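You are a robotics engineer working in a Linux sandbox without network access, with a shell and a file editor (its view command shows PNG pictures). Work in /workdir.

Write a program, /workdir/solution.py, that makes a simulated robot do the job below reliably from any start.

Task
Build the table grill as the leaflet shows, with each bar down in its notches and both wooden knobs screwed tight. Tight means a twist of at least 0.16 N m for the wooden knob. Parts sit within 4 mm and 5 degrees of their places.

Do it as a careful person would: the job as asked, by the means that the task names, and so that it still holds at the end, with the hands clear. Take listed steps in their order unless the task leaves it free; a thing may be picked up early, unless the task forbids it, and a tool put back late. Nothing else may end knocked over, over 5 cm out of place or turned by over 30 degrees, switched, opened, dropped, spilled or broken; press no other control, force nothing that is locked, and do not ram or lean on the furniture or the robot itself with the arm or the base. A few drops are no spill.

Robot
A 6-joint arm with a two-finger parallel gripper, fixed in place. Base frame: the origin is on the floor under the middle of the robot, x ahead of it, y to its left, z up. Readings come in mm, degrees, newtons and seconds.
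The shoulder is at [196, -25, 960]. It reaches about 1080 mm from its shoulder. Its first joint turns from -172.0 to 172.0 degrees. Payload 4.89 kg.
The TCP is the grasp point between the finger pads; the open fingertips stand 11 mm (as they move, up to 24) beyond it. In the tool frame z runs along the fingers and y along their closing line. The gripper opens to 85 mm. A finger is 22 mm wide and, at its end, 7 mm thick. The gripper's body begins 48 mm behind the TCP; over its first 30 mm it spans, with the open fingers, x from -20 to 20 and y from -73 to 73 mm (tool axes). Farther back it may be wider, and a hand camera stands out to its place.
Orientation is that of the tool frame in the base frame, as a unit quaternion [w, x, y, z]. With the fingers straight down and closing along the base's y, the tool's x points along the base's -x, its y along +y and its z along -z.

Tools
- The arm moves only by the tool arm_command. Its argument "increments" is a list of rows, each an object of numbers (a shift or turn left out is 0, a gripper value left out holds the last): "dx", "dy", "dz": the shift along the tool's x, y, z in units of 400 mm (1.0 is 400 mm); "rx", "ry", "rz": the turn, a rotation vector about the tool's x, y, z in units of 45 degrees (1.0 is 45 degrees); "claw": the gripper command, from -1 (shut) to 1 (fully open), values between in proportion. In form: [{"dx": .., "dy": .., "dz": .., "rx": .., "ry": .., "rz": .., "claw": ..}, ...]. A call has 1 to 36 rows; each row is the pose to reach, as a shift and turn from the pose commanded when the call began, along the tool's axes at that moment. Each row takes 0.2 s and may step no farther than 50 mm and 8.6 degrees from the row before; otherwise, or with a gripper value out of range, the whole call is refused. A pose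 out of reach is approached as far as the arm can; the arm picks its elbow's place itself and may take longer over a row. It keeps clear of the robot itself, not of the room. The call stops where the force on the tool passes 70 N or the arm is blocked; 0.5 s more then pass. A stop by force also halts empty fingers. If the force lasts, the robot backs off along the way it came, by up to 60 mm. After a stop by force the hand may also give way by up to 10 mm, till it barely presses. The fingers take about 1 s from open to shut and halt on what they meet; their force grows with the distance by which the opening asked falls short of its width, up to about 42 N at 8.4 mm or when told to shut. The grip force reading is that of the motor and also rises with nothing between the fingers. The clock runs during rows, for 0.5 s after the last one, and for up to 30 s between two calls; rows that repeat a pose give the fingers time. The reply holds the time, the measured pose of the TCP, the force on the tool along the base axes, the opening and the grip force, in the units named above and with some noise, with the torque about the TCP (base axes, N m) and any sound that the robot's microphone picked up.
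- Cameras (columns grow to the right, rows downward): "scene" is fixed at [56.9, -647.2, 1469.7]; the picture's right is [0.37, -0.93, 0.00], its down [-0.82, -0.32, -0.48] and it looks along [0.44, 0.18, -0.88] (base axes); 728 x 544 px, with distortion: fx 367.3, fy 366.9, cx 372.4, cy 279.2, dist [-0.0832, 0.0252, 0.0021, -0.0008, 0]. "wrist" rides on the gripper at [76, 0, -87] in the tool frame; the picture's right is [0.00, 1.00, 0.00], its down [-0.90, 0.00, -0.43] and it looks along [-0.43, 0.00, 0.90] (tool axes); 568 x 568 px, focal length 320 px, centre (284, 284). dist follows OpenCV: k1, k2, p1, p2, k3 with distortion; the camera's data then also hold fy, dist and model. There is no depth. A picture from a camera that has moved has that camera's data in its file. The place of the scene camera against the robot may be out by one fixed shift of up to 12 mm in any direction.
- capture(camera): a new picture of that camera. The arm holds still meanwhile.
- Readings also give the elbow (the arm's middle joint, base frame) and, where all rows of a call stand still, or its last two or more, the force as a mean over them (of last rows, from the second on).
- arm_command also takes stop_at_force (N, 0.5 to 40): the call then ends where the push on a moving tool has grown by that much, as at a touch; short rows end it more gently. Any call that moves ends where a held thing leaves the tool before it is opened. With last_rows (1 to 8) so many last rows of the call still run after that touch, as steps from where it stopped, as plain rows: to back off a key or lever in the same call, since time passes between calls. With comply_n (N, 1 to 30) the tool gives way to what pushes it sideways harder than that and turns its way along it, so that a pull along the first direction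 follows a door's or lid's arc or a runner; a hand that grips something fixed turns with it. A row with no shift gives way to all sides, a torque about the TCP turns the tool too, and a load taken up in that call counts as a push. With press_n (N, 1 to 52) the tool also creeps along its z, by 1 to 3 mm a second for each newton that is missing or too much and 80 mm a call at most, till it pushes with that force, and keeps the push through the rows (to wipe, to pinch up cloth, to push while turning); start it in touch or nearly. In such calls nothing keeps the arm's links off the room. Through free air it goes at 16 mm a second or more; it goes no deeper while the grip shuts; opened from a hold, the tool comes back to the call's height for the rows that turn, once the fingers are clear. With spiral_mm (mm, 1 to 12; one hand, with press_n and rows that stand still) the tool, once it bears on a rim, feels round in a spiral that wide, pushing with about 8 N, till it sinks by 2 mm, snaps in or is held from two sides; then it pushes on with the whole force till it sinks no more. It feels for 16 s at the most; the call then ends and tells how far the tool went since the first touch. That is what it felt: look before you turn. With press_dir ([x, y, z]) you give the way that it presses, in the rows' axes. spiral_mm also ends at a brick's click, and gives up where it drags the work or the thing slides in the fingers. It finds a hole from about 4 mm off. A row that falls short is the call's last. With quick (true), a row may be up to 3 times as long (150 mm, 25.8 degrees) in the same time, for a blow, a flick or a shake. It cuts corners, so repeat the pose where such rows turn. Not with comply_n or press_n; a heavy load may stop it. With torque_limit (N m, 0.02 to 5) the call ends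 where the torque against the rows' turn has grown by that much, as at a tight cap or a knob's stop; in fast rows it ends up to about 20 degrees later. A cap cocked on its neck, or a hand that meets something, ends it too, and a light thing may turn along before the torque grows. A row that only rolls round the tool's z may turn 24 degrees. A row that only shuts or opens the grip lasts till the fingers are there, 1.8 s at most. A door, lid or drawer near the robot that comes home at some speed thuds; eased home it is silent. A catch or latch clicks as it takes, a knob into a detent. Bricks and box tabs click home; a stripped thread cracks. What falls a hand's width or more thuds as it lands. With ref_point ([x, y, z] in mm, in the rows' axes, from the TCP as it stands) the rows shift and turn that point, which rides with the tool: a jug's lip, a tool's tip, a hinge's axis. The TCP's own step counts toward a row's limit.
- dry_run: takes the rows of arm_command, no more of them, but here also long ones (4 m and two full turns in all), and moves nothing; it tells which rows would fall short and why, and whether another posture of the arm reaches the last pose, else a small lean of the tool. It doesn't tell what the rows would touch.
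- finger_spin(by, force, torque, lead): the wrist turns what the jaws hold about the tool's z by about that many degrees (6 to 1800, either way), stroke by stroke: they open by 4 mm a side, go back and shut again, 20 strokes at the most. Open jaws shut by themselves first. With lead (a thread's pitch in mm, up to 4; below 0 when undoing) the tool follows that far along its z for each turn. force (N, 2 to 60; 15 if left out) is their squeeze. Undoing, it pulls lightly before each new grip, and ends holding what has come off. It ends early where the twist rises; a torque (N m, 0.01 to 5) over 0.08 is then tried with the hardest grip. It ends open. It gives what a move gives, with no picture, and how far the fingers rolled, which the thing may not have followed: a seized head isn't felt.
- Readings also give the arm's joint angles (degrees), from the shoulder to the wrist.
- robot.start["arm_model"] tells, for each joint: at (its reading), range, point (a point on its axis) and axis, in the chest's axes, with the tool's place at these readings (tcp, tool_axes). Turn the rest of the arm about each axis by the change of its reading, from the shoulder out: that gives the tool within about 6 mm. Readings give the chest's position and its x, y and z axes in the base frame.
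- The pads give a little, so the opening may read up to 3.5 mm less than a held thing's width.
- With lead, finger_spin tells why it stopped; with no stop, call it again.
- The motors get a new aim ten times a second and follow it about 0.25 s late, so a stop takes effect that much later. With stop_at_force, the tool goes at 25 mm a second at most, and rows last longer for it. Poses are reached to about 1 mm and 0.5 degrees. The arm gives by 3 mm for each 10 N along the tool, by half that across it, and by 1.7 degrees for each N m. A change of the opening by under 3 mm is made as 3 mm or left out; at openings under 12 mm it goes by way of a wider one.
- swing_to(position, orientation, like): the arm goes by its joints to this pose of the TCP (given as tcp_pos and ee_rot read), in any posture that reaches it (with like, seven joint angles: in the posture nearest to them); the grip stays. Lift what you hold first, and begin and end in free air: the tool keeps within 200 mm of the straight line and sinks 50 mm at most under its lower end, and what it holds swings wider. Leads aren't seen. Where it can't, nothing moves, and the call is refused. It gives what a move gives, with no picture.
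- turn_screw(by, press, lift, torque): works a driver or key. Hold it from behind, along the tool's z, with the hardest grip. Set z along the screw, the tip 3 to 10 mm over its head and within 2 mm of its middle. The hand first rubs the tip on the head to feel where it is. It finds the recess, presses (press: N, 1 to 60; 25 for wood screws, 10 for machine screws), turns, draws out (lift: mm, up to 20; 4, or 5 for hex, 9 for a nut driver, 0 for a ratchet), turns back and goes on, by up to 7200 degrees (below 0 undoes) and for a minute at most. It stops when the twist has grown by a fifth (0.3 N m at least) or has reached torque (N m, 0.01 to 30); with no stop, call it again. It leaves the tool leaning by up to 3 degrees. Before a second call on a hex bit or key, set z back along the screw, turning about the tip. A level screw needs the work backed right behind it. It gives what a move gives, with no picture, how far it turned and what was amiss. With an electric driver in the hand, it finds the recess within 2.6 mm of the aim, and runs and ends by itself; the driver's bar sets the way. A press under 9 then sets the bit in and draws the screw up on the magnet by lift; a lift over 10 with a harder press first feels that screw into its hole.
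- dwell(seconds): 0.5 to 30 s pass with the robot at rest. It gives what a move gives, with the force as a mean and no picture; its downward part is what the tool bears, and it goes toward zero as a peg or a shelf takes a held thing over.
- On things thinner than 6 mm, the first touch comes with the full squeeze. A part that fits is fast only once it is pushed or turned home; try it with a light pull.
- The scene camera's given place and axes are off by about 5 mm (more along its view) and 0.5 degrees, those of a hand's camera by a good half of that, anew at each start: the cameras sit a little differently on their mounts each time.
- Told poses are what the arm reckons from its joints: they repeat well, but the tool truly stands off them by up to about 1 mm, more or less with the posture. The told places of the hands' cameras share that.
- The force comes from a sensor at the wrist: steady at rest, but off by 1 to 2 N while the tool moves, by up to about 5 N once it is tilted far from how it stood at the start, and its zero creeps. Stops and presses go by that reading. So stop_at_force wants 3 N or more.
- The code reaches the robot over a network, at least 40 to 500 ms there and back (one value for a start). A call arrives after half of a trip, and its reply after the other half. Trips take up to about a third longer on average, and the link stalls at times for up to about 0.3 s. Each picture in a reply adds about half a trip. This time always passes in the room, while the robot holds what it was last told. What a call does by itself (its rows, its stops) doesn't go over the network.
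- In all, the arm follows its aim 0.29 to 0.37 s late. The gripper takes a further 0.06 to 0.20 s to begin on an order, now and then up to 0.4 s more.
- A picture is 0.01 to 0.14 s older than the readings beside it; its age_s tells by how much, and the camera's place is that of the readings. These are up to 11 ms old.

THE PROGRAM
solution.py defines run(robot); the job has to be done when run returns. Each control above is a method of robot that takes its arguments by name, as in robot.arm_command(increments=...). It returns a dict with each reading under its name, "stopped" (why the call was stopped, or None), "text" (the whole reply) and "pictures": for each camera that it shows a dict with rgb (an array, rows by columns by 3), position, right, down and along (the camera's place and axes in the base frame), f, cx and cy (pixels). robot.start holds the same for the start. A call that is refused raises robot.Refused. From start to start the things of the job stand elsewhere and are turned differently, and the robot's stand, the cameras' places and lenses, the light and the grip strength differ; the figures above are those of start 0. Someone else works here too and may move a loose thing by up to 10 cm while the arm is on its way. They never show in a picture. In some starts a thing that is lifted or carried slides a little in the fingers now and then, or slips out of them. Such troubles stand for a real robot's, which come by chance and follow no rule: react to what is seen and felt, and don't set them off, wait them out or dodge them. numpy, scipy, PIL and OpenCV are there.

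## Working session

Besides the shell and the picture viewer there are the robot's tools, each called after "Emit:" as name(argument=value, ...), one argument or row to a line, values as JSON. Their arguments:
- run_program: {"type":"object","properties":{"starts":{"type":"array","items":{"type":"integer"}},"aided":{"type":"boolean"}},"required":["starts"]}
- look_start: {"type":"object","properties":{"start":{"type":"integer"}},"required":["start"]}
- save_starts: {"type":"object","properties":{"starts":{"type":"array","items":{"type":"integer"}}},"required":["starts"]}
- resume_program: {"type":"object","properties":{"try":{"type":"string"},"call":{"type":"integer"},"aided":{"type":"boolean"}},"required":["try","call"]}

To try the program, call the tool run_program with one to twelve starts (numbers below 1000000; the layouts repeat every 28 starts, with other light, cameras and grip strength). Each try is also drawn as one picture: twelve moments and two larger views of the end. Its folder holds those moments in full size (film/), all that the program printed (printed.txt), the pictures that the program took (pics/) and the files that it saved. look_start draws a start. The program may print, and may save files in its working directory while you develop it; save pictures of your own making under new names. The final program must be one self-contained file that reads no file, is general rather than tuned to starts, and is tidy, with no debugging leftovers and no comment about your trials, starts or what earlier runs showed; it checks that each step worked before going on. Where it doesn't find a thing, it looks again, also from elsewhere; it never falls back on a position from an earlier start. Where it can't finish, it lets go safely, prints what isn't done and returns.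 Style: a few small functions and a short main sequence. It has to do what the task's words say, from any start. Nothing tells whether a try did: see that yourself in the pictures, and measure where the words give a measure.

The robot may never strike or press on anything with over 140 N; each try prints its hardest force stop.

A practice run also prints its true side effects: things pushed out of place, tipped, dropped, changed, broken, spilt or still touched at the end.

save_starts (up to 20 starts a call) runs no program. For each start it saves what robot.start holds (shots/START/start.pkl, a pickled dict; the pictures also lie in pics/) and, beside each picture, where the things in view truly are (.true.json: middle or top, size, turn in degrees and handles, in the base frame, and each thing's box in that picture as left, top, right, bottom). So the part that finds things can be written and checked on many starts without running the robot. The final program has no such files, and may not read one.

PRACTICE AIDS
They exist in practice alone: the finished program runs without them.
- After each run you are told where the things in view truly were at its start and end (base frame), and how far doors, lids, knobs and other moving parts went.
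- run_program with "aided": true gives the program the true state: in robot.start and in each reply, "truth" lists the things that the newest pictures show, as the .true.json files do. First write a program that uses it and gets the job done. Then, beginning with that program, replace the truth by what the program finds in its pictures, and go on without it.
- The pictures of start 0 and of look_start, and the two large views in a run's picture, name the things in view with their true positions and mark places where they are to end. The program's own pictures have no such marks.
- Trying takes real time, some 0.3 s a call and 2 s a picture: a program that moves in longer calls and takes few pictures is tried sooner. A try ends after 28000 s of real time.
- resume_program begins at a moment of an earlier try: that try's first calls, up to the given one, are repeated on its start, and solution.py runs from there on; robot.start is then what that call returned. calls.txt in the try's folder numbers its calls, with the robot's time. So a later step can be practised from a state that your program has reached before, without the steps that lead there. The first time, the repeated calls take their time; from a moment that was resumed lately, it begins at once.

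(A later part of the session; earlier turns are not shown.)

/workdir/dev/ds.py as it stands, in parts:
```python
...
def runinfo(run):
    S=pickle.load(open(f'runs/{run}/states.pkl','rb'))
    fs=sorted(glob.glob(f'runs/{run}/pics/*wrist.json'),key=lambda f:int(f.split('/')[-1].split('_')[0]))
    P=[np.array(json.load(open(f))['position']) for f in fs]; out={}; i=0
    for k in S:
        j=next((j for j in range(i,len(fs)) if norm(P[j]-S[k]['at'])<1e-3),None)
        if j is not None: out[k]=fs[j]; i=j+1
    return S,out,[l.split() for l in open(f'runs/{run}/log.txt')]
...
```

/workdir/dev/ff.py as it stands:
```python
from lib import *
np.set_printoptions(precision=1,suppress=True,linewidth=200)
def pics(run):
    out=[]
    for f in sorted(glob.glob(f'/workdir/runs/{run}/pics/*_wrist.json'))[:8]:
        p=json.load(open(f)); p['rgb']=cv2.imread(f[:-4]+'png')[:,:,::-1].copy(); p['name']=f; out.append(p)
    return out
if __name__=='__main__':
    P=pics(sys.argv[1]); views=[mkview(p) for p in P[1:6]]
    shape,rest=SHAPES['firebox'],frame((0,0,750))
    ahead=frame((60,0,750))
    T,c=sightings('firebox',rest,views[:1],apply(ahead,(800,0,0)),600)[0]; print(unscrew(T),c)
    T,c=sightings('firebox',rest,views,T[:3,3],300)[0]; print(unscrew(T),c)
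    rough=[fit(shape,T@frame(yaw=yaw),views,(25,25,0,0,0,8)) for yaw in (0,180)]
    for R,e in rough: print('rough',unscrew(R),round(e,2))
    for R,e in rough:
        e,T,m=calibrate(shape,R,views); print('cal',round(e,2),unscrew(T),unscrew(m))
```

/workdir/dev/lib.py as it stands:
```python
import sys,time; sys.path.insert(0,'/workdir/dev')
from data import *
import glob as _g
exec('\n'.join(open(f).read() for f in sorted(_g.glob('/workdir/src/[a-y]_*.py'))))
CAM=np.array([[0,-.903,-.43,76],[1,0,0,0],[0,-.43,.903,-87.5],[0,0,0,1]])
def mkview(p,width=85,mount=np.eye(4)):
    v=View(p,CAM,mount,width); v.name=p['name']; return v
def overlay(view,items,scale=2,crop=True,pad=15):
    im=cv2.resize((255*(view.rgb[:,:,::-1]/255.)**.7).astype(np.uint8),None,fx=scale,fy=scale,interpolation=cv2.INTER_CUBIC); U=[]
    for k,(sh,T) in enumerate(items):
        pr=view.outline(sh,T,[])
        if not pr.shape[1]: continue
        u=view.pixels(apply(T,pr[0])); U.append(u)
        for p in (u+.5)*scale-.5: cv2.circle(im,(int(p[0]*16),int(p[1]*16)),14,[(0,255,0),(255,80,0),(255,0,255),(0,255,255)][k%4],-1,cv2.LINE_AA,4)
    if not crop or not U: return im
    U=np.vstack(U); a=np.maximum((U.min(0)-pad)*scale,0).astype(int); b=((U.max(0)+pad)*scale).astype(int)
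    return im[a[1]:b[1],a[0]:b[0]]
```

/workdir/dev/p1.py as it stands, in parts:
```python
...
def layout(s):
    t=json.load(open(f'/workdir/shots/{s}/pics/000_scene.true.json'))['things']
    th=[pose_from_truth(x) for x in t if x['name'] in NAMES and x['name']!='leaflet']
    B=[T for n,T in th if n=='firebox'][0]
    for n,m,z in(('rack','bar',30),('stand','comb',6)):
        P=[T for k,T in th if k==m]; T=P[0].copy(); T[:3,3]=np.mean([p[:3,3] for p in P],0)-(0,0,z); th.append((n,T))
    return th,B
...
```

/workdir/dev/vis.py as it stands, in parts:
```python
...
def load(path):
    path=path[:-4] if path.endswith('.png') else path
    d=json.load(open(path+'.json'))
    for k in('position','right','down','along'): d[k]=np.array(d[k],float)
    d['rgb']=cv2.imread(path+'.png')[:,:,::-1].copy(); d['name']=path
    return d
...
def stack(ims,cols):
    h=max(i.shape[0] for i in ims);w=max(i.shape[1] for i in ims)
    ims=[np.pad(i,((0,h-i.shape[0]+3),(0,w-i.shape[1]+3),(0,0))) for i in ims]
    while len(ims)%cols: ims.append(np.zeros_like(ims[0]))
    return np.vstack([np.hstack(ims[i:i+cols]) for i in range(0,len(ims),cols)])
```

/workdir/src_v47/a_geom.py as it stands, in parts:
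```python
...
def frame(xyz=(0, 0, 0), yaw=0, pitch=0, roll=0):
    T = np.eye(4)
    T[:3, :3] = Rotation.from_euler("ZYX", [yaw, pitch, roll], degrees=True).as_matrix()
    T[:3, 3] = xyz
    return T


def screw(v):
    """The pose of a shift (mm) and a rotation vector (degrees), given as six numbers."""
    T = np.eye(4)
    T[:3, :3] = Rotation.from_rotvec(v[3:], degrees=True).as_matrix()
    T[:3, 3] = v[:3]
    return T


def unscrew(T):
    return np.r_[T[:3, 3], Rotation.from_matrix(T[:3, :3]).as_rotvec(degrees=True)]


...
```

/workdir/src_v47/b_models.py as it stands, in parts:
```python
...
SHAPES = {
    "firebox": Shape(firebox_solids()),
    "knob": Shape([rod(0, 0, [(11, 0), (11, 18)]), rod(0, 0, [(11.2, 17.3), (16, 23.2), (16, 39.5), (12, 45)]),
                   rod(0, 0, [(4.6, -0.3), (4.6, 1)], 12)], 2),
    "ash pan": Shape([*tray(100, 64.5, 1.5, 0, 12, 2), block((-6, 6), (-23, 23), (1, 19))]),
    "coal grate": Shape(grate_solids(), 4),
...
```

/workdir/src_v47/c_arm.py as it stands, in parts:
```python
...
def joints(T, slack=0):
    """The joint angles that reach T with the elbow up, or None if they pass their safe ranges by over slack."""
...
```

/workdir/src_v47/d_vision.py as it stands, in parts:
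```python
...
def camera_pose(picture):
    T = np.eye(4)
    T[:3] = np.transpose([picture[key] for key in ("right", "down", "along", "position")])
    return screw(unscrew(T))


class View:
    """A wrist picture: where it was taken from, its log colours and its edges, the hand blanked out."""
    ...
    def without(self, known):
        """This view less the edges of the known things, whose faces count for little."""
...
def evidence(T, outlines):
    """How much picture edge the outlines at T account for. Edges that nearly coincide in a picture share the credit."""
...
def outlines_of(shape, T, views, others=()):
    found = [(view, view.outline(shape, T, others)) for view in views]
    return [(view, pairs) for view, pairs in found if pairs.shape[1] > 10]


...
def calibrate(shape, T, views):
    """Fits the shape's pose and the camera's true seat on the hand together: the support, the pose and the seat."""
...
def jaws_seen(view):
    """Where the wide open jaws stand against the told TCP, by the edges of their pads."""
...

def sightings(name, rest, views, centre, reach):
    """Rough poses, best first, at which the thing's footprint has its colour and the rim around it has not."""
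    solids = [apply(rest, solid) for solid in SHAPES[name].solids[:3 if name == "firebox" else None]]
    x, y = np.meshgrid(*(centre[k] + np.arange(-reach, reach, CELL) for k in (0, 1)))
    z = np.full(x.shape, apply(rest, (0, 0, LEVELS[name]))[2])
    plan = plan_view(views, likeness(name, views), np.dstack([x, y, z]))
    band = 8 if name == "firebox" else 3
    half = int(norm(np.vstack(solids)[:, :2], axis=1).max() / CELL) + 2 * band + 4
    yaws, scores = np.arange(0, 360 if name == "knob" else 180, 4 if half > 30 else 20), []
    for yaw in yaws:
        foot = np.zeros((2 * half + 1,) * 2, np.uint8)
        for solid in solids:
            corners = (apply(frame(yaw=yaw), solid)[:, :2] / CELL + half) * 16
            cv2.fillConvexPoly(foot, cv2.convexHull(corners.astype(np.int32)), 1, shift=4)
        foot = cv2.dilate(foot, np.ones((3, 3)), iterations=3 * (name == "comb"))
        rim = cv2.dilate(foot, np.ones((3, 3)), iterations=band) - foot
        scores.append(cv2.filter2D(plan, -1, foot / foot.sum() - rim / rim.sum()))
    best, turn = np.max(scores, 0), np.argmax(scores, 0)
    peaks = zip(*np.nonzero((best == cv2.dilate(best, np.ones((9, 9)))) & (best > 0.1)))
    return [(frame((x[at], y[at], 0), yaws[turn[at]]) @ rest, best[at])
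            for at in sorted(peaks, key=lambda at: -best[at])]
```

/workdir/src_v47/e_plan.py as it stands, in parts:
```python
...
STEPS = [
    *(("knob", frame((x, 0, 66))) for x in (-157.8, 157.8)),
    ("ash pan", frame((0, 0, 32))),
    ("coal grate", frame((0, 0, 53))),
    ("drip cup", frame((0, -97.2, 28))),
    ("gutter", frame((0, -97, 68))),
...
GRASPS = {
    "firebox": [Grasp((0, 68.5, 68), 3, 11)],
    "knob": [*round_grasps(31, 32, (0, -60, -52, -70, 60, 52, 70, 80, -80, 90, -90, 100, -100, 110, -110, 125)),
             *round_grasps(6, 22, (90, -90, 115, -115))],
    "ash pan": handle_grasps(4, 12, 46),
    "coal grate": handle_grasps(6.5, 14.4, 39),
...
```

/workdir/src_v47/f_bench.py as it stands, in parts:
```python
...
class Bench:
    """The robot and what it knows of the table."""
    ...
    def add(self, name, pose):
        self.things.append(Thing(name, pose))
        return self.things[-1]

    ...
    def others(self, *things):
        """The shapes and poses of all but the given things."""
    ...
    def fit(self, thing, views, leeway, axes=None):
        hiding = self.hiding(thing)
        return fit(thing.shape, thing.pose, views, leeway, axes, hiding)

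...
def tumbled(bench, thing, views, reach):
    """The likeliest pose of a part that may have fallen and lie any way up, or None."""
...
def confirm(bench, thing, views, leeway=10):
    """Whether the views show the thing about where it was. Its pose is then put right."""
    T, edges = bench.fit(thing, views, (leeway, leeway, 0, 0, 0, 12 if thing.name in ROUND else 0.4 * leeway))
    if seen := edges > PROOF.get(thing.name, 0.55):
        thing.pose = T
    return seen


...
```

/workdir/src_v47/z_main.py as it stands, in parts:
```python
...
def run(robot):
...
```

View /workdir/dev/t.png

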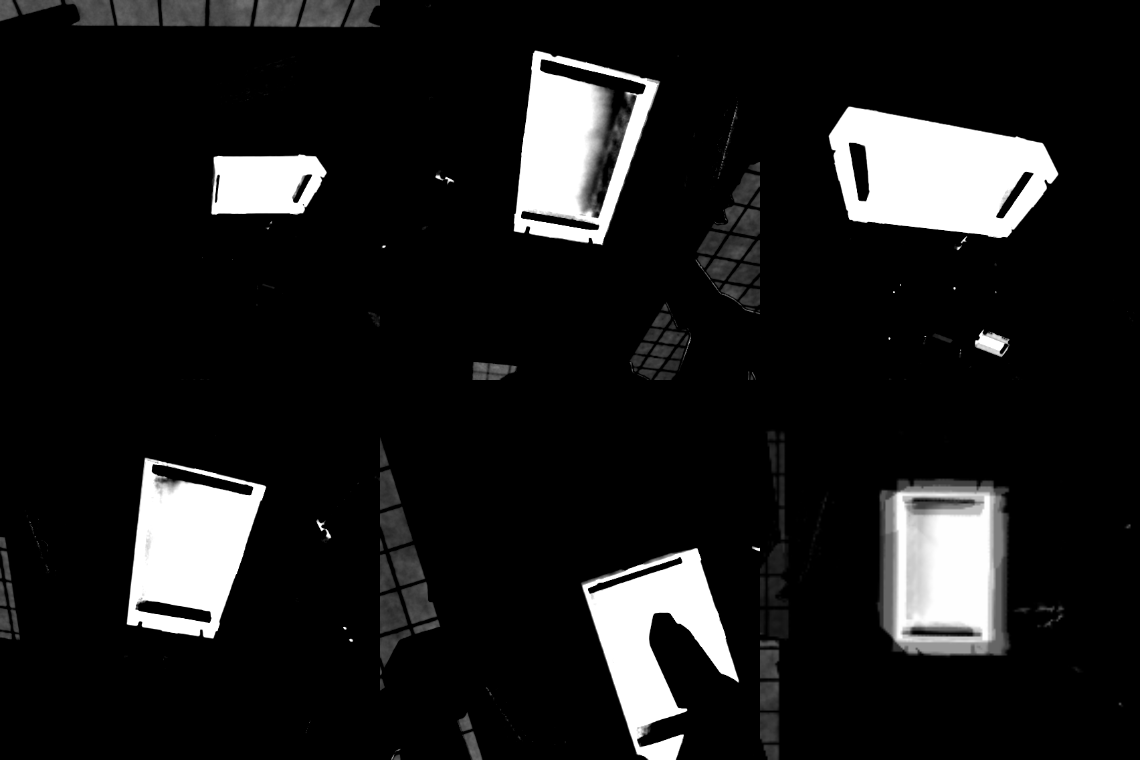

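```bash
cd /workdir/dev && cat ds.py; cat dt3.py | head -40; ls /workdir/runs | wc -l; du -sh /workdir/runs; df -h /workdir | tail -1
```

```text
from lib import *
import pickle,re,functools
np.set_printoptions(precision=1,suppress=True,linewidth=200)
NAMES={'grill firebox':'firebox','wooden knob':'knob','fat gutter':'gutter','notched comb':'comb','grill bar':'bar'}
@functools.lru_cache(None)
def runinfo(run):
    S=pickle.load(open(f'runs/{run}/states.pkl','rb'))
    fs=sorted(glob.glob(f'runs/{run}/pics/*wrist.json'),key=lambda f:int(f.split('/')[-1].split('_')[0]))
    P=[np.array(json.load(open(f))['position']) for f in fs]; out={}; i=0
    for k in S:
        j=next((j for j in range(i,len(fs)) if norm(P[j]-S[k]['at'])<1e-3),None)
        if j is not None: out[k]=fs[j]; i=j+1
    return S,out,[l.split() for l in open(f'runs/{run}/log.txt')]
def view(run,k):
    S,F,_=runinfo(run); s=S[k]; v=View(vis.load(F[k][:-5]),s['camera'],s['mount'],s['width']); v.name=F[k]; return v
def bench_at(run,k):
    s=runinfo(run)[0][k]; b=Bench.__new__(Bench); b.things=[]; b.held=None; b.level=s['level']; b.camera=s['camera']; b.mount=s['mount']; b.ground=np.zeros((0,2))
    for n,T,seat,grip in s['things']:
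        t=b.add(n,T); t.seat=seat
    b.box=b.things[0]
    S=runinfo(run)[0]; s0=next(S[j] for j in S if len(S[j]['things'])>8)
    b.ground=np.vstack([apply(T,SHAPES[n].points)[:,:2] for n,T,_,_ in s0['things'] if n not in('firebox','leaflet','rack','stand')])
    return b
def centre(name,T): return apply(T,(0,0,11.5) if name=='bar' else SHAPES[name].middle)
def true_of(s,name,T):
    c=centre(name,T); L=[t for t in s['truth'] if NAMES.get(t['name'],t['name'])==name]
    return min(L,key=lambda t:norm(c-t['centre'])) if L else None
def err(s,name,T):
    t=true_of(s,name,T); return np.array(t['centre'])-centre(name,T) if t else np.full(3,np.nan)
RUNS=[f'024_start{s}' for s in (0,1,5,6,7,12,16,22)]+['020_start10','020_start18']
from ds import *
import lib
src=open('src/f_bench.py').read(); i=src.index('def tumbled'); j=src.index('def confirm(')
code=src[i:j].replace("        return sorted(results, key","        print('  ',len(results),[f'{e:.0f}:{centre(name,T).round()}/{np.degrees(np.arccos(T[2,2]*.9999)):.0f}' for e,T in sorted(results,key=lambda r:-r[0])[:4]]); LAST[:]=[max(results,key=lambda r:r[0])[1]]\n        return sorted(results, key")
LAST=[]; exec(code); ims=[]
for a in sys.argv[1:]:
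    run,last,n=a.split(':'); last=int(last); S=runinfo(run)[0]; ks=[k for k in S if k<=last][-3:]; nxt=min(k for k in S if k>last)
    b=bench_at(run,ks[-1]); b2=bench_at(run,nxt); cen=apply(view(run,ks[0]).pose,(0,0,300))
    i=min((i for i,t in enumerate(b.things) if t.name.split()[-1]==n and t.seat is None),key=lambda i:norm((b.things[i].pose[:3,3]-cen)[:2])); t=b.things[i]
    for o,o2 in zip(b.things,b2.things):
        if o is not t: o.pose=o2.pose
    print(a); V=[view(run,k) for k in ks]; T=tumbled(b,t,V,330); print(T is not None)
    for v in V[:2]: ims.append(overlay(v,[(t.shape,LAST[0]),*[(o.shape,o.pose) for o in b.loose('stand')]],1.3))
cv2.imwrite('dev/t.png',vis.stack(ims,4))
140
4.5G	/workdir/runs
/dev/vda        252G  6.0G   76G   8% /
```

```bash
cd /workdir/dev && export OMP_NUM_THREADS=1 OPENBLAS_NUM_THREADS=1; cat > ff2.py <<'EOF'
from p1 import *
import lib
from ff import pics
src=open('/workdir/src/d_vision.py').read(); code=src[src.index('def sightings'):]
exec(code.replace('def sightings','def round_s').replace('cv2.dilate(foot, np.ones((3, 3)), iterations=band)','cv2.dilate(foot, cv2.getStructuringElement(cv2.MORPH_ELLIPSE, (2 * band + 1,) * 2))'))
def job(run):
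    s=int(run.split('start')[1])%28; B=layout(s)[1]; P=pics(run); views=[mkview(p) for p in P[1:6]]
    if len(views)<5: return None
    rest=frame((0,0,750)); out=[]
    for fn in (sightings,round_s):
        T,c=fn('firebox',rest,views[:1],(860,0,750),600)[0]; T2,c2=fn('firebox',rest,views,T[:3,3],300)[0]
        for X,k in ((T,c),(T2,c2)): out+=[norm((X-B)[:2,3]),abs((unscrew(inv(B)@X)[5]+90)%180-90),k*100]
    return run,out
if __name__=='__main__':
    from multiprocessing import Pool
    runs=[r.split('/')[-1] for r in sorted(glob.glob('/workdir/runs/0[34][0-9]_start*')) if r.split('/')[-1][:3] in ('036','037','038','039','040','041','042','043','045','046','047')]
    R=[r for r in Pool(2).map(job,runs) if r]; A=np.array([r[1] for r in R]); print(len(A))
    for p in (0,10,50,90,100): print(p,np.percentile(A,p,axis=0))
    for r,o in R:
        if max(o[4],o[10])>8 or max(o[3],o[9])>20: print(r,np.array(o))
EOF
time python3 ff2.py
```

```text
multiprocessing.pool.RemoteTraceback: 
"""
Traceback (most recent call last):
  File "/workdir/dev/ff2.py", line 11, in job
    T,c=fn('firebox',rest,views[:1],(860,0,750),600)[0]; T2,c2=fn('firebox',rest,views,T[:3,3],300)[0]
        ~~~~~~~~~~~~~~~~~~~~~~~~~~~~~~~~~~~~~~~~~~~~^^^
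IndexError: list index out of range
"""

The above exception was the direct cause of the following exception:

Traceback (most recent call last):
  File "/workdir/dev/ff2.py", line 17, in <module>
    R=[r for r in Pool(2).map(job,runs) if r]; A=np.array([r[1] for r in R]); print(len(A))
                  ~~~~~~~~~~~^^^^^^^^^^
IndexError: list index out of range

real	0m30.732s
user	0m51.728s
sys	0m2.495s
```

```bash
cd /workdir/dev && export OMP_NUM_THREADS=1 OPENBLAS_NUM_THREADS=1; sed -i "s/    if len(views)<5: return None/    if len(views)<5 or norm(np.array(P[1]['position'])[:2]-(517,0))>15: return None/" ff2.py; time python3 ff2.py 2>&1 | tail -40
```

```text
53
0 [ 2.5  0.  53.4  1.3  0.  48.8  5.5  0.  51.   1.3  0.  45.8]
10 [ 9.7  1.  56.   1.6  1.  53.2 11.1  0.2 53.2  1.6  0.  50.7]
50 [18.3  1.  59.9  4.2  1.  59.7 19.   1.  58.5  4.2  1.  56.3]
90 [29.9 55.  63.7  7.3  3.  63.3 34.3 58.2 61.2  7.3  2.  61.4]
100 [55.5 90.  78.  17.2 25.  65.8 51.  90.  75.4 31.  13.  62.9]
047_start1006 [29.9  1.  57.5 13.6 25.  48.8 29.9  1.  56.3 31.  13.  45.8]
real	0m32.006s
user	0m59.307s
sys	0m2.812s
```

```bash
cd /workdir && ls runs/047_start1009/film; ls runs/047_start1009/pics | grep png | tail -75 | tr '\n' ' ' | sed 's/_wrist.png//g'; awk '$1>=195 && $1<=250 {printf "%s:%s%s ", $1,$2,substr($4,1,1)}' runs/047_start1009/calls.txt
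```

```text
00_0s.png
01_35s.png
02_82s.png
03_110s.png
04_201s.png
05_340s.png
06_474s.png
07_642s.png
08_809s.png
09_1017s.png
10_1229s.png
11_1506s.png
250 255 258 261 265 271 275 279 285 289 291 293 296 298 300 302 305 307 309 311 313 315 317 319 322 324 326 328 330 332 334 336 338 340 342 344 347 349 351 354 356 358 360 363 365 367 369 371 373 375 377 379 381 383 386 388 390 392 394 396 398 400 402 404 406 409 412 414 416 418 420 422 426 429 432 195:816.2a 196:818.6a 197:822.0a 198:823.4a 199:823.5c 200:828.0a 201:831.0a 202:832.2a 203:834.0a 204:834.1c 205:835.6a 206:840.2a 207:840.3c 208:842.5a 209:844.6a 210:844.8c 211:863.5a 212:865.1a 213:865.2c 214:869.5a 215:871.1a 216:873.5a 217:876.1a 218:877.3a 219:877.4c 220:881.6a 221:884.5a 222:886.5a 223:888.3a 224:888.4c 225:889.9a 226:894.3a 227:894.4c 228:896.5a 229:898.9a 230:899.0c 231:913.3a 232:914.9a 233:915.0c 234:919.4a 235:921.0a 236:923.4a 237:925.6a 238:926.8a 239:926.9c 240:931.0a 241:934.0a 242:941.0a 243:941.1c 244:943.3a 245:944.9a 246:946.0a 247:946.1c 248:950.6a 249:953.6a 250:955.8a 
```

View /workdir/runs/047_start1009/film.png

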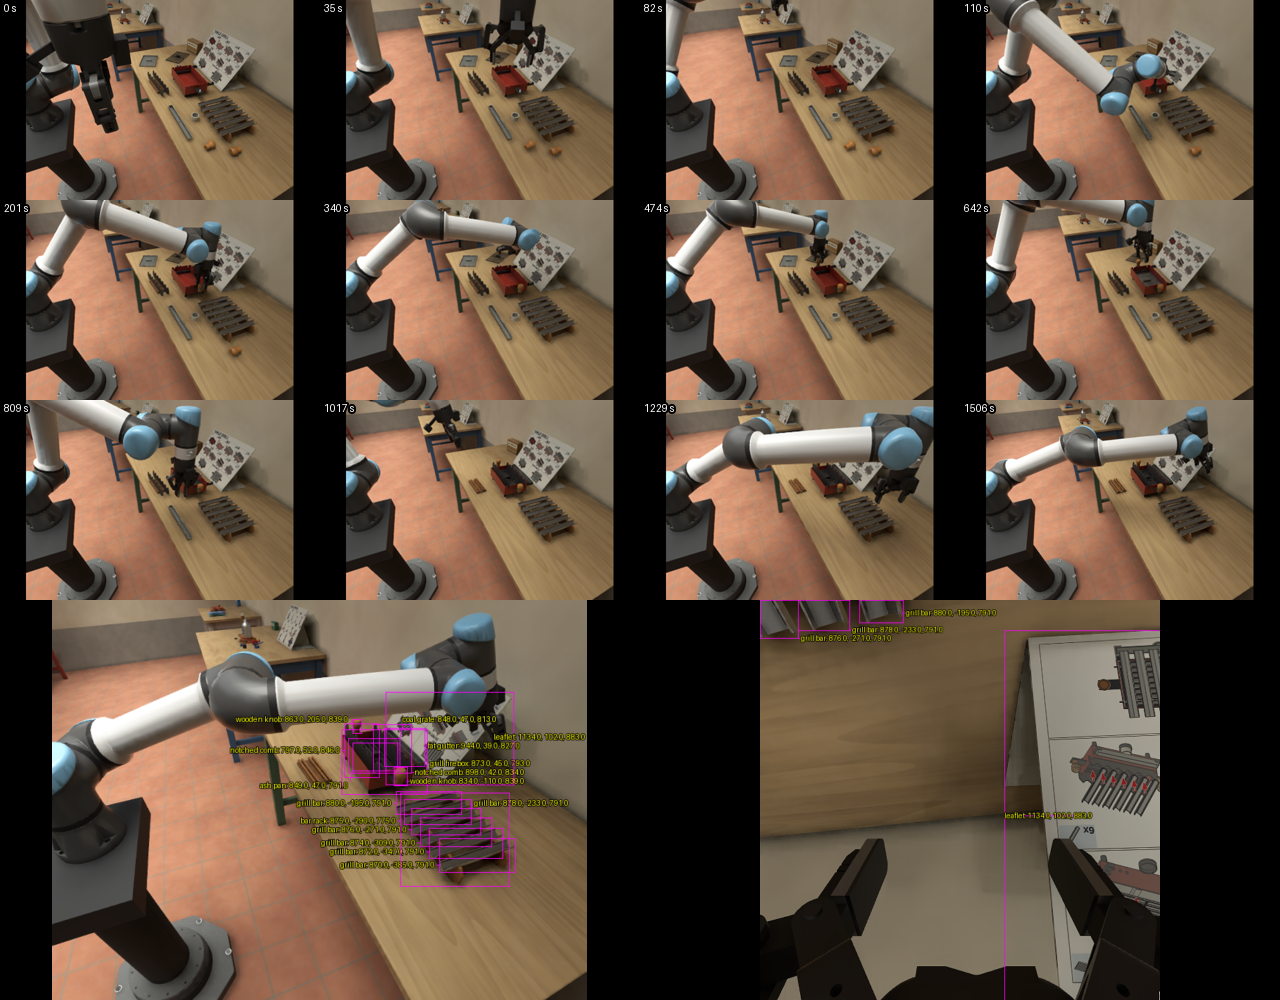

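```bash
cd /workdir && python3 - <<'EOF'
import glob,cv2,numpy as np
run='runs/047_start1009'
calls=[l.split() for l in open(run+'/calls.txt')]
caps=[c[0] for c in calls if 'capture' in c]
fs=sorted(glob.glob(run+'/pics/*_wrist.png'))[1:]
print(len(caps),len(fs))
M=dict(zip(map(int,caps),fs)); ks=[k for k in M if k>=239][:15]; print(ks,[M[k][-13:-10] for k in ks])
ims=[]
for k in ks:
    im=cv2.resize((255*(cv2.imread(M[k])/255.)**.7).astype(np.uint8),(360,360)); cv2.putText(im,str(k),(5,20),0,.7,(255,255,0),2); ims.append(im)
cv2.imwrite('/workdir/dev/t.png',np.vstack([np.hstack(ims[i:i+5]) for i in (0,5,10)]))
EOF
awk '$1>=239 && $1<=290 {printf "%s:%s%s ", $1,$2,substr($4,1,1)}' runs/047_start1009/calls.txt
```

```text
135 135
[239, 243, 247, 253, 256, 258, 260, 263, 265, 267, 269, 271, 273, 275, 277] ['271', '275', '279', '285', '289', '291', '293', '296', '298', '300', '302', '305', '307', '309', '311']
239:926.9c 240:931.0a 241:934.0a 242:941.0a 243:941.1c 244:943.3a 245:944.9a 246:946.0a 247:946.1c 248:950.6a 249:953.6a 250:955.8a 251:957.2a 252:958.9a 253:959.1c 254:960.5a 255:965.7a 256:965.8c 257:970.4a 258:970.5c 259:976.4a 260:976.5c 261:978.5a 262:981.9a 263:982.0c 264:985.9a 265:986.0c 266:991.9a 267:992.0c 268:1016.5a 269:1016.6c 270:1020.9a 271:1021.1c 272:1023.5a 273:1023.6c 274:1026.1a 275:1026.2c 276:1028.7a 277:1028.8c 278:1031.3a 279:1031.4c 280:1033.9a 281:1034.0c 282:1036.3a 283:1036.4c 284:1038.7a 285:1038.8c 286:1075.5a 287:1075.6c 288:1080.8a 289:1080.9c 290:1087.6a 
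```

View /workdir/dev/t.png

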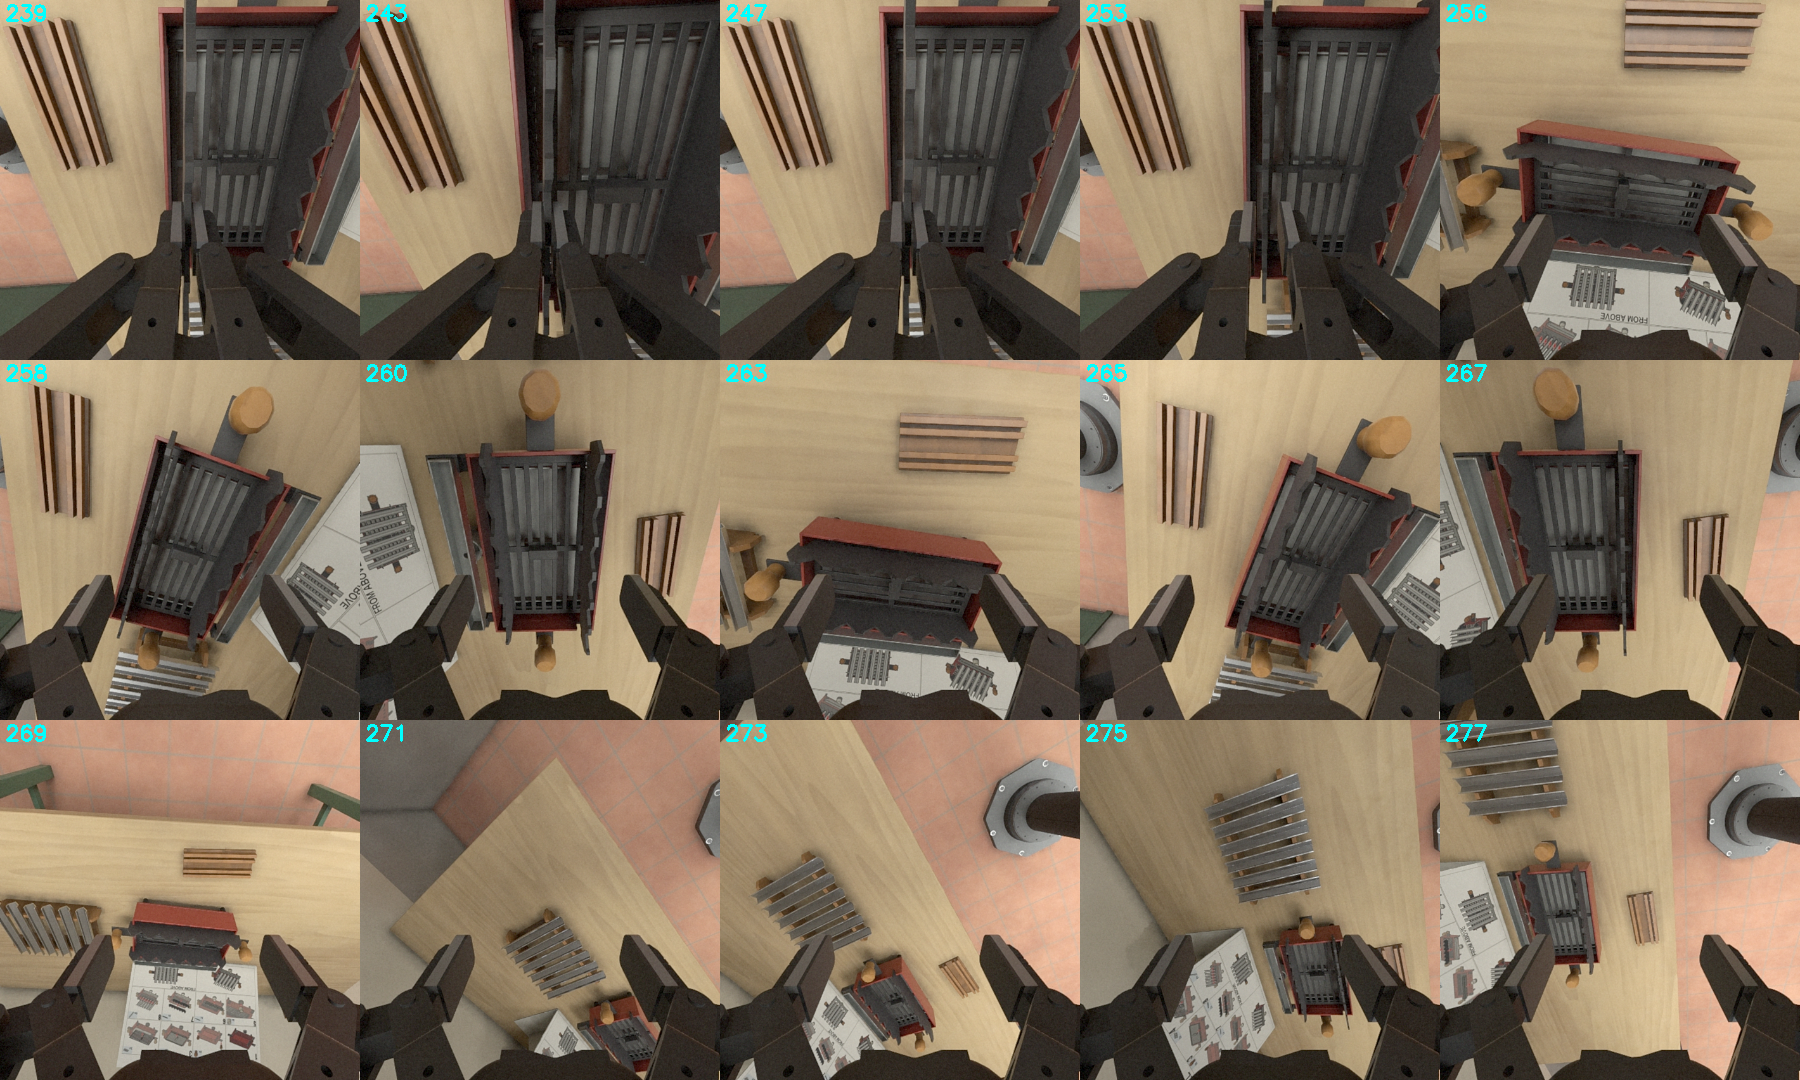

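```bash
cd /workdir/dev && export OMP_NUM_THREADS=1 OPENBLAS_NUM_THREADS=1; cat > un.py <<'EOF'
# rebuild views and a bench for an unaided run
from lib import *
import vis
np.set_printoptions(precision=1,suppress=True,linewidth=200)
class Un:
    def __init__(s,run):
        run='/workdir/runs/'+run
        caps=[int(l.split()[0]) for l in open(run+'/calls.txt') if 'capture' in l]
        fs=sorted(glob.glob(run+'/pics/*_wrist.json'),key=lambda f:int(f.split('/')[-1].split('_')[0]))[1:]
        s.M=dict(zip(caps,fs)); s.mount=np.eye(4)
        V=[s.view(k) for k in caps[:5]]; sh=SHAPES['firebox']
        T=sightings('firebox',frame((0,0,750)),V,(860,0,750),600)[0][0]
        T=max((fit(sh,T@frame(yaw=y),V,(25,25,0,0,0,8)) for y in (-24,-12,0,12,24)),key=lambda r:r[1])[0]
        _,s.box,s.mount=max((calibrate(sh,T@frame(yaw=y),V) for y in (0,180)),key=lambda r:r[0])
    def view(s,k,w=85):
        v=View(vis.load(s.M[k][:-5]),CAM,s.mount,w); v.name=k; return v
    def bench(s,n,views):
        b=Bench.__new__(Bench); b.things=[]; b.held=None; b.level=s.box[2,3]; b.box=b.add('firebox',s.box)
        for name,seat in STEPS[:n]: b.add(name,s.box@seat).seat=seat
        for lee in ((8,8,0,0,0,3),(2,2,.3,0,0,1)): b.box.pose,e=b.fit(b.box,views,lee)
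        b.others(); print('box',unscrew(b.box.pose),round(e,2)); return b
if __name__=='__main__':
    U=Un('047_start1009'); V=[U.view(253,14),*(U.view(k) for k in (256,258,260))]; b=U.bench(8,V); t=b.things[-1]
    for vs in (V[:2],V):
        for c in b.things[-2:]:
            for lee in (.7,5): T,e=b.fit(c,vs,[lee]*6); print(len(vs),lee,round(e,2),unscrew(inv(c.pose)@T))
    W=[U.view(k) for k in (263,265,267)]; t.seat=None
    src=open('../src/f_bench.py').read(); i=src.index('def tumbled'); j=src.index('def confirm(')
    S=t.pose.copy(); LAST=[]
    exec(src[i:j].replace("        return sorted(results, key","        print('  ',len(results),[f'{e:.0f}:{unscrew(inv(S)@T)}' for e,T in sorted(results,key=lambda r:-r[0])[:3]]); LAST[:]=[max(results,key=lambda r:r[0])[1]]\n        return sorted(results, key"))
    for P in (S,T):
        t.pose=P; print(tumbled(b,t,W,330) is not None)
    known=b.others(t); W2=[v.without(known) for v in W]
    for P in (S,T): print('ev',evidence(P,outlines_of(t.shape,P,W2,known)),evidence(P,outlines_of(t.shape,P,W,known)),b.fit(t,W,[.5]*6)[1])
    cv2.imwrite('t.png',vis.stack([overlay(v,[(t.shape,T)],2.2) for v in (V[1],*W)],4))
EOF
python3 un.py
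```

```text
box [846.9  49.1 750.   -0.   -0.   84.8] 0.74
2 0.7 0.48 [-0.4  0.   0.  -0.3 -0.1  0.2]
2 5 0.48 [-0.3 -0.   0.1 -0.5 -0.2  0.2]
2 0.7 0.46 [-0.2  1.4  1.3  0.1 -0.6  1. ]
2 5 0.64 [ 1.2  1.7  5.4  0.5 -3.   1. ]
4 0.7 0.47 [-0.5  0.   0.  -0.2  0.1  0. ]
4 5 0.47 [-0.6  0.   0.  -0.3  0.1  0. ]
4 0.7 0.42 [-0.3  0.7  0.7 -1.3 -0.2  1. ]
4 5 0.67 [ 1.3  1.7  5.8  0.1 -3.   1. ]
   31 ['28:[-286.1 -100.8  -37.7   76.9  -56.4  -25.7]', '14:[-171.7  -67.4   49.   -71.4  -74.5   66.9]', '7:[-241.1 -111.6   -8.4   23.5  -31.1  -70.6]']
   54 ['60:[-225.5 -111.2   16.3   94.4  -80.3  -40.6]', '51:[-236.1 -110.7   22.2  100.7  -82.9  -33.3]', '50:[-234.6 -106.2   16.3   86.   -73.8  -45.4]']
   12 ['68:[-229.5 -112.2   19.2  101.1  -84.6  -33.9]', '62:[-224.7 -111.1   16.6   94.3  -80.2  -40.7]', '51:[-232.9 -111.8   17.3   92.2  -77.5  -40. ]']
True
   31 ['16:[-198.6  -49.2   19.5   74.1  -69.7  -61.4]', '6:[-254.1 -103.5  -19.9   24.3  -30.   -67.3]', '1:[-265.8 -126.1  -26.   -38.5    9.5  -68.5]']
   54 ['63:[-241.4 -108.5   12.3  101.4  -85.2  -34. ]', '60:[-203.6  -52.3   35.6   98.2  -92.1  -43.7]', '53:[-231.3 -107.3   12.7  106.4  -75.7  -21. ]']
   12 ['67:[-243.2 -113.6   11.2  101.4  -85.   -33.9]', '59:[-203.6  -52.1   35.6   98.2  -92.1  -43.8]', '55:[-241.2 -112.5    6.9   94.3  -80.5  -41.1]']
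True
ev -201.10052524337877 -75.0185845275948 0.5481789535321695
ev -11.152221455811443 221.38814299124954 0.580835496964466
```

View /workdir/dev/t.png

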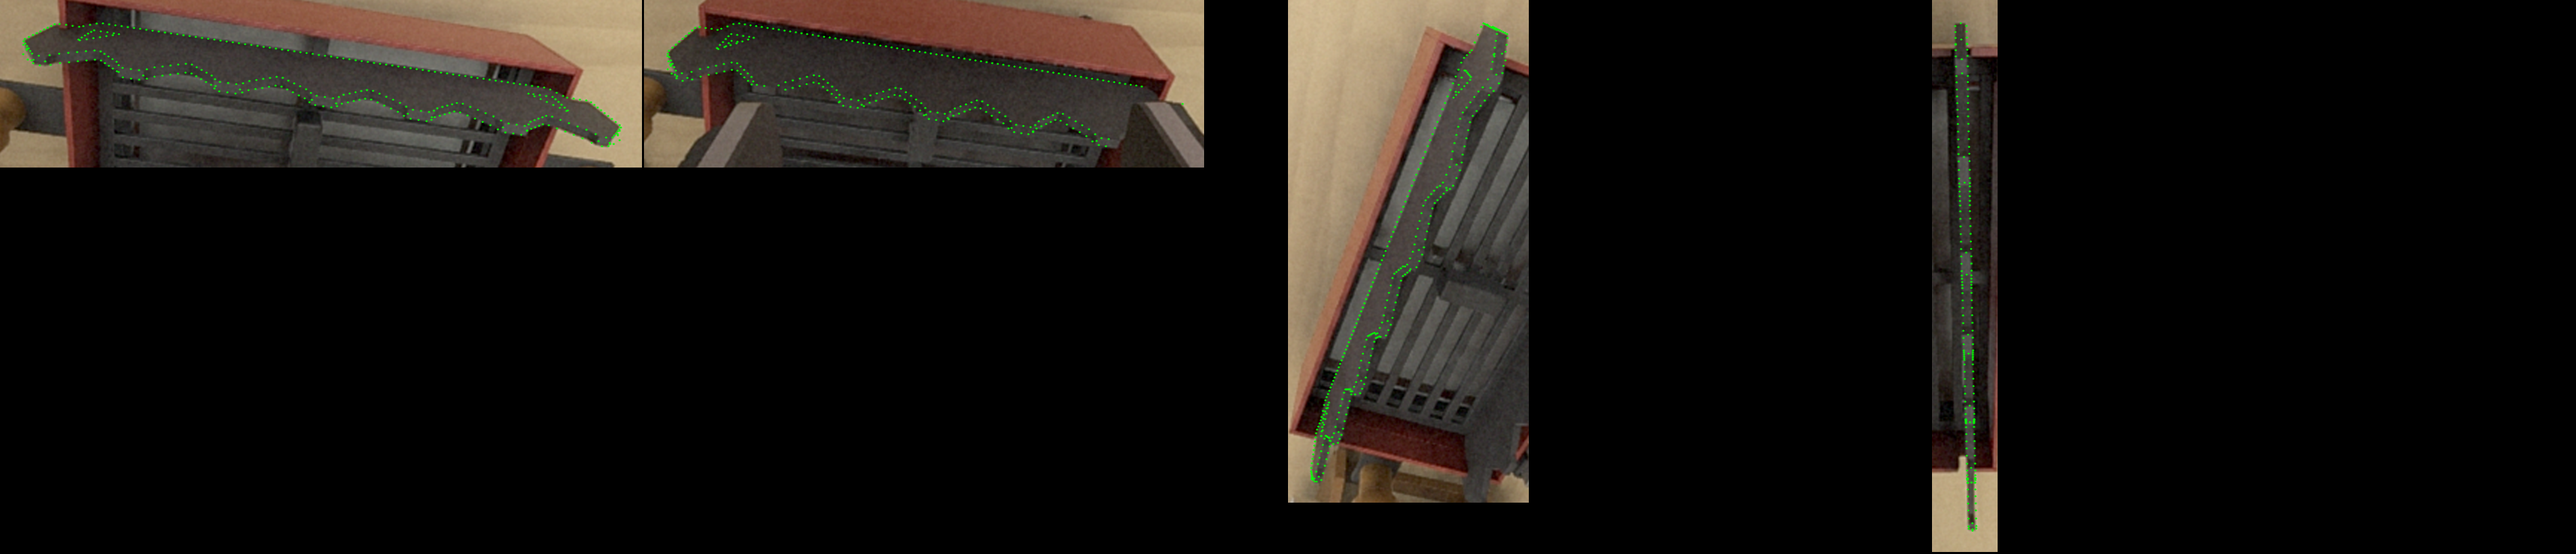

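```bash
cd /workdir/dev && export OMP_NUM_THREADS=1 OPENBLAS_NUM_THREADS=1; cat > /tmp/m.py <<'EOF'
import sys; sys.path.insert(0,'/workdir/dev')
from un import *
np.set_printoptions(precision=2)
U=Un('047_start1009'); print('mount',unscrew(U.mount))
caps=sorted(U.M); J=np.median([jaws_seen(U.view(k)) for k in caps[:5]],0); print('jaws',J)
b=U.bench(7,[U.view(k) for k in (230,233)]); seat=STEPS[7][1]; ims=[]
B0=b.box.pose.copy()
for k in (239,243,247):
    v=U.view(k,4); g=GRASPS['comb'][0]; H=v.tcp@screw(J); t=b.add('comb',H@inv(g.pose))
    b.box.pose,e=b.fit(b.box,[v],(4,4,.3,0,0,1.5))
    rel=lambda T:(lambda d:unscrew(d if d[0,0]>0 else d@frame(yaw=180)))(inv(b.box.pose@seat)@T)
    print(k,'box',unscrew(inv(B0)@b.box.pose),round(e,2),'nominal',rel(t.pose))
    T,e=fit(t.shape,t.pose,[v],(3,2,3,1,3,1.5),t.pose@frame((0,0,30))); print('    fitted',rel(T),round(e,2))
    ims.append(overlay(v,[(t.shape,T),(b.box.shape,b.box.pose)],2,False)[:820,380:800]); b.things.pop()
cv2.imwrite('t.png',np.hstack(ims))
EOF
python3 /tmp/m.py
```

```text
mount [-4.18 -0.83  4.51 -0.03  0.04 -0.02]
jaws [-0.08  0.15  0.79  0.   -0.   -0.  ]
box [846.89  48.66 749.64  -0.    -0.    85.  ] 0.83
239 box [ 0.43  0.5   0.07 -0.   -0.    0.09] 0.77 nominal [-1.08  1.77 54.27  0.07  0.23 -0.26]
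    fitted [-0.44  2.04 54.01  0.33  0.44 -0.22] 0.79
243 box [-3.13 -0.2   0.26  0.    0.   -0.06] 0.77 nominal [ 4.5   3.01  5.84  1.22  0.16 -1.86]
    fitted [ 4.94  3.26  5.67  1.49  1.51 -1.67] 0.81
247 box [ 0.64  0.16  0.12  0.   -0.   -0.08] 0.78 nominal [-1.28  2.1  53.7  -0.2   0.22 -0.04]
    fitted [-1.76  2.32 53.86 -0.01  2.72  0.03] 0.82
```

View /workdir/dev/t.png

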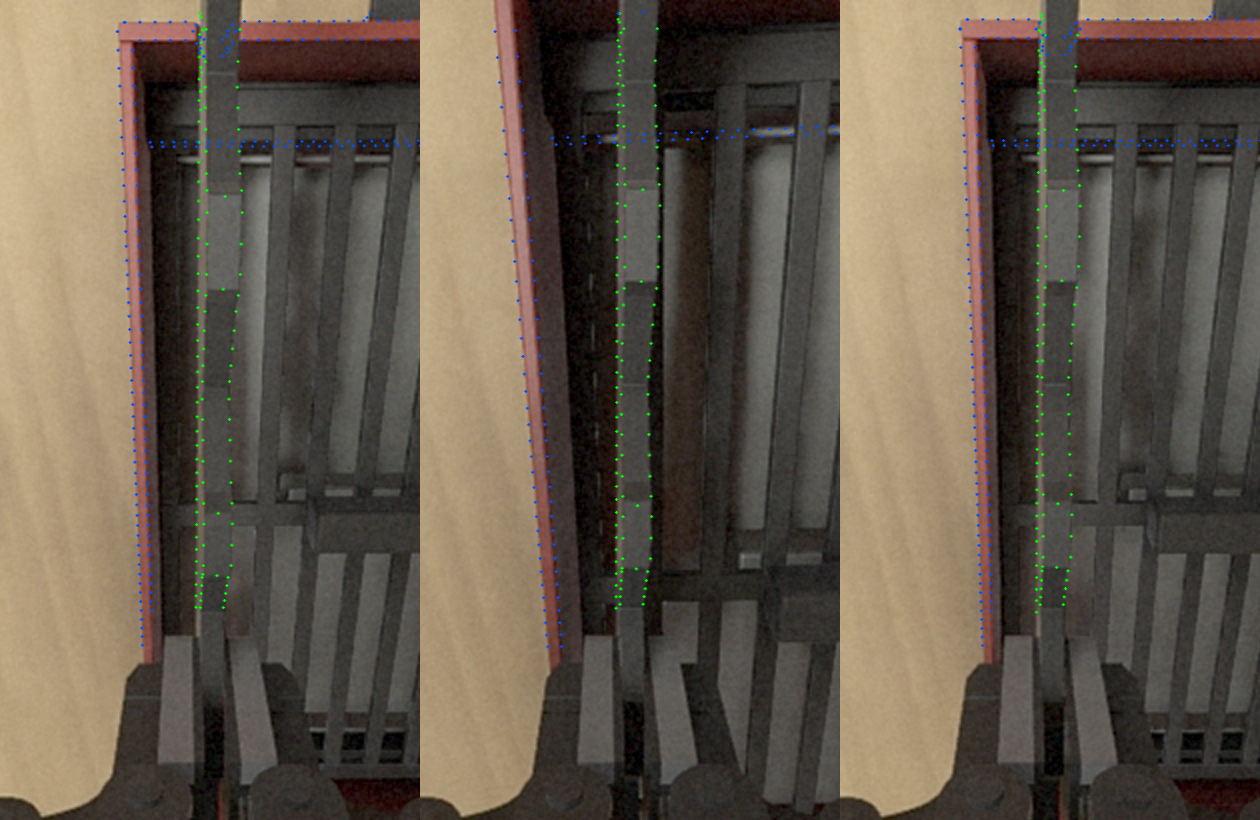

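```bash
cd /workdir && export OMP_NUM_THREADS=1 OPENBLAS_NUM_THREADS=1; cat > /tmp/m2.py <<'EOF'
import sys; sys.path.insert(0,'/workdir/dev')
from ds import *
rows=[]
for f in sorted(glob.glob('runs/04[1-36]_*/states.pkl'))+sorted(glob.glob('runs/045_*/states.pkl')):
    run=f.split('/')[1]; S,F,L=runinfo(run)
    for l in L:
        if l[2:5]==['in','hand','true']:
            k=int(l[0]); s=S[k]; h=[t for t in s['things'] if t[3] is not None and t[0]=='comb']
            if not h or k not in F: continue
            H=camera_pose(json.load(open(F[k])))@inv(s['camera']); P=inv(s['box'])@H@h[0][3]
            if P[0,0]<0: P=P@frame(yaw=180)
            d=unscrew(P); d[1]-=50*np.sign(d[1])
            nxt=[' '.join(x) for x in L if k<int(x[0])<=k+3]
            sp='SP' if any('spiral' in x for x in nxt) else 'PR' if any('press' in x for x in nxt) else ''
            rows.append((run,k,d,sp,joints(H,180)))
for run,k,d,sp,q in rows:
    if sp or abs(d[1])>1.2: print(run,k,d,sp,q.round())
A=np.array([r[2] for r in rows if abs(r[2][3])<1.5]); print(len(A),A.std(0),np.abs(A).max(0))
EOF
python3 /tmp/m2.py
```

```text
041_start39 261 [ -1.6  -0.5 118.    0.   -0.    0.3] SP [  2.  40.  68. 108.  90. -89.]
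041_start43 203 [  0.9  -0.4 118.5   0.1   0.1  -0.1] SP [ -8.  29.  87. 116.  90.  80.]
041_start45 199 [  0.4  -0.8 117.9   0.1  -0.2  -0.3] SP [ -1.  47.  57. 103.  90. -89.]
041_start45 222 [  0.1  -0.  117.7   2.9   0.1  -0.2] PR [ -2.  65.  23.  91.  90. -89.]
041_start47 221 [  0.2  -1.5 117.6   0.2  -0.   -0. ] SP [ -2.  32.  82. 114.  90.  85.]
041_start47 256 [  0.1  -1.5 118.1   0.    0.1  -0.1]  [ -2.  46.  58. 104.  90.  87.]
041_start48 205 [  0.5   1.6 118.6   0.1   0.    0.1] SP [ -7.  28.  89. 117.  90.  80.]
041_start48 226 [  1.4   1.4 118.4  -0.    0.1  -0.2] SP [ -6.  40.  68. 108.  90.  83.]
041_start49 185 [ -0.5  -2.3 118.1  -0.1  -0.1  -0.1] SP [  9.  30.  85. 115.  90. -79.]
041_start49 206 [  0.3  -2.  118.3  -0.3  -0.2   0.2] PR [  8.  43.  63. 106.  90. -81.]
042_start30 185 [  0.   -0.7 118.4   0.2  -0.1   0. ] SP [ -6.  45.  59. 104.  90.  84.]
042_start30 193 [ -0.9  -0.9 118.5   0.2   0.3   0.1] SP [ -6.  45.  59. 104.  90.  84.]
042_start42 224 [  0.2  -1.  117.9  -0.    0.   -0.1] PR [  4.  49.  53. 102.  90.  84.]
042_start53 216 [  1.2   1.7 118.4   0.3  -0.2  -0. ]  [  6.  34.  79. 113.  90. -87.]
042_start53 235 [  0.4   1.5 117.8   0.1   0.1  -0.1]  [  6.  48.  54. 102.  90. -87.]
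043_start35 262 [ -0.2   2.5 118.1   5.9  -0.   -0. ] SP [ 0. 65. 24. 94. 89. 83.]
043_start44 272 [ -1.6   2.6 117.5   6.1  -0.1  -0. ] PR [ 2. 65. 24. 95. 89. 77.]
043_start46 196 [  0.8  -0.8 118.3   0.1   0.2   0.1] PR [  0.  48.  55. 103.  89.  82.]
043_start50 224 [ -1.1  -0.  118.3   0.3   0.3   0.1] PR [  7.  47.  56. 104.  90.  88.]
043_start50 244 [ -2.1   1.  118.4   3.    0.1   0.2] PR [ 7. 66. 20. 89. 90. 88.]
043_start80 231 [ -1.8   1.9 118.6   6.1  -0.1  -0.2] SP [ 1. 65. 25. 95. 90. 86.]
046_start67 226 [  0.6  -1.8 116.9   0.   -0.    0.1] SP [  2.  40.  69. 109.  90. -89.]
046_start67 247 [ -0.   -1.5 118.4   0.2  -0.   -0.2] PR [  1.  56.  40.  96.  90. -89.]
046_start93 205 [  1.7  -0.4 118.4   0.4  -0.2  -0.3] PR [  3.  42.  66. 108.  90. -80.]
046_start93 226 [  0.3  -0.9 118.2  -0.    0.1   0.3] PR [  1.  58.  35.  93.  90. -82.]
046_start94 223 [  1.    1.2 118.    0.1   0.2   0.1]  [ -3.  39.  70. 109.  90.  87.]
046_start96 190 [ -0.    2.5 118.8   0.2  -0.1   0.1] SP [  7.  28.  88. 116.  90. -86.]
046_start96 212 [ -0.3   2.5 118.6   0.1  -0.   -0. ] SP [  6.  41.  66. 108.  90. -86.]
046_start96 242 [ -0.3   2.1 117.6  -0.    0.   -0.3] SP [  6.  41.  67. 108.  90. -86.]
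046_start97 203 [  0.8   0.7 118.5  -0.1   0.1   0.3] PR [ -5.  33.  80. 113.  90. -84.]
046_start97 223 [  0.1   0.9 118.6   0.2   0.2  -0.1] SP [ -5.  47.  57. 104.  90. -84.]
045_start56 234 [ -0.4   1.3 118.6  -0.1   0.1  -0.1] PR [-35.  46.  58. 104.  90.  87.]
045_start56 254 [  0.1   2.  118.2   0.1  -0.1   0. ] SP [-35.  69.  14.  83.  90.  87.]
045_start87 220 [  0.5   1.  118.   -0.1   0.   -0.2] PR [  1.  45.  61. 105.  90.  85.]
045_start87 241 [ -0.3   1.  118.5  -0.    0.2   0.2] PR [ 1. 65. 21. 87. 90. 86.]
045_start89 212 [ -1.2   1.1 118.1   0.    0.3  -0. ] PR [  5.  37.  74. 111.  90. -84.]
045_start89 232 [ -1.7   1.7 118.2   0.1   0.1  -0. ] SP [  5.  51.  48. 100.  90. -85.]
52 [1.1 1.2 0.4 0.1 0.1 0.1] [  2.2   2.5 118.8   0.4   0.3   0.3]
```

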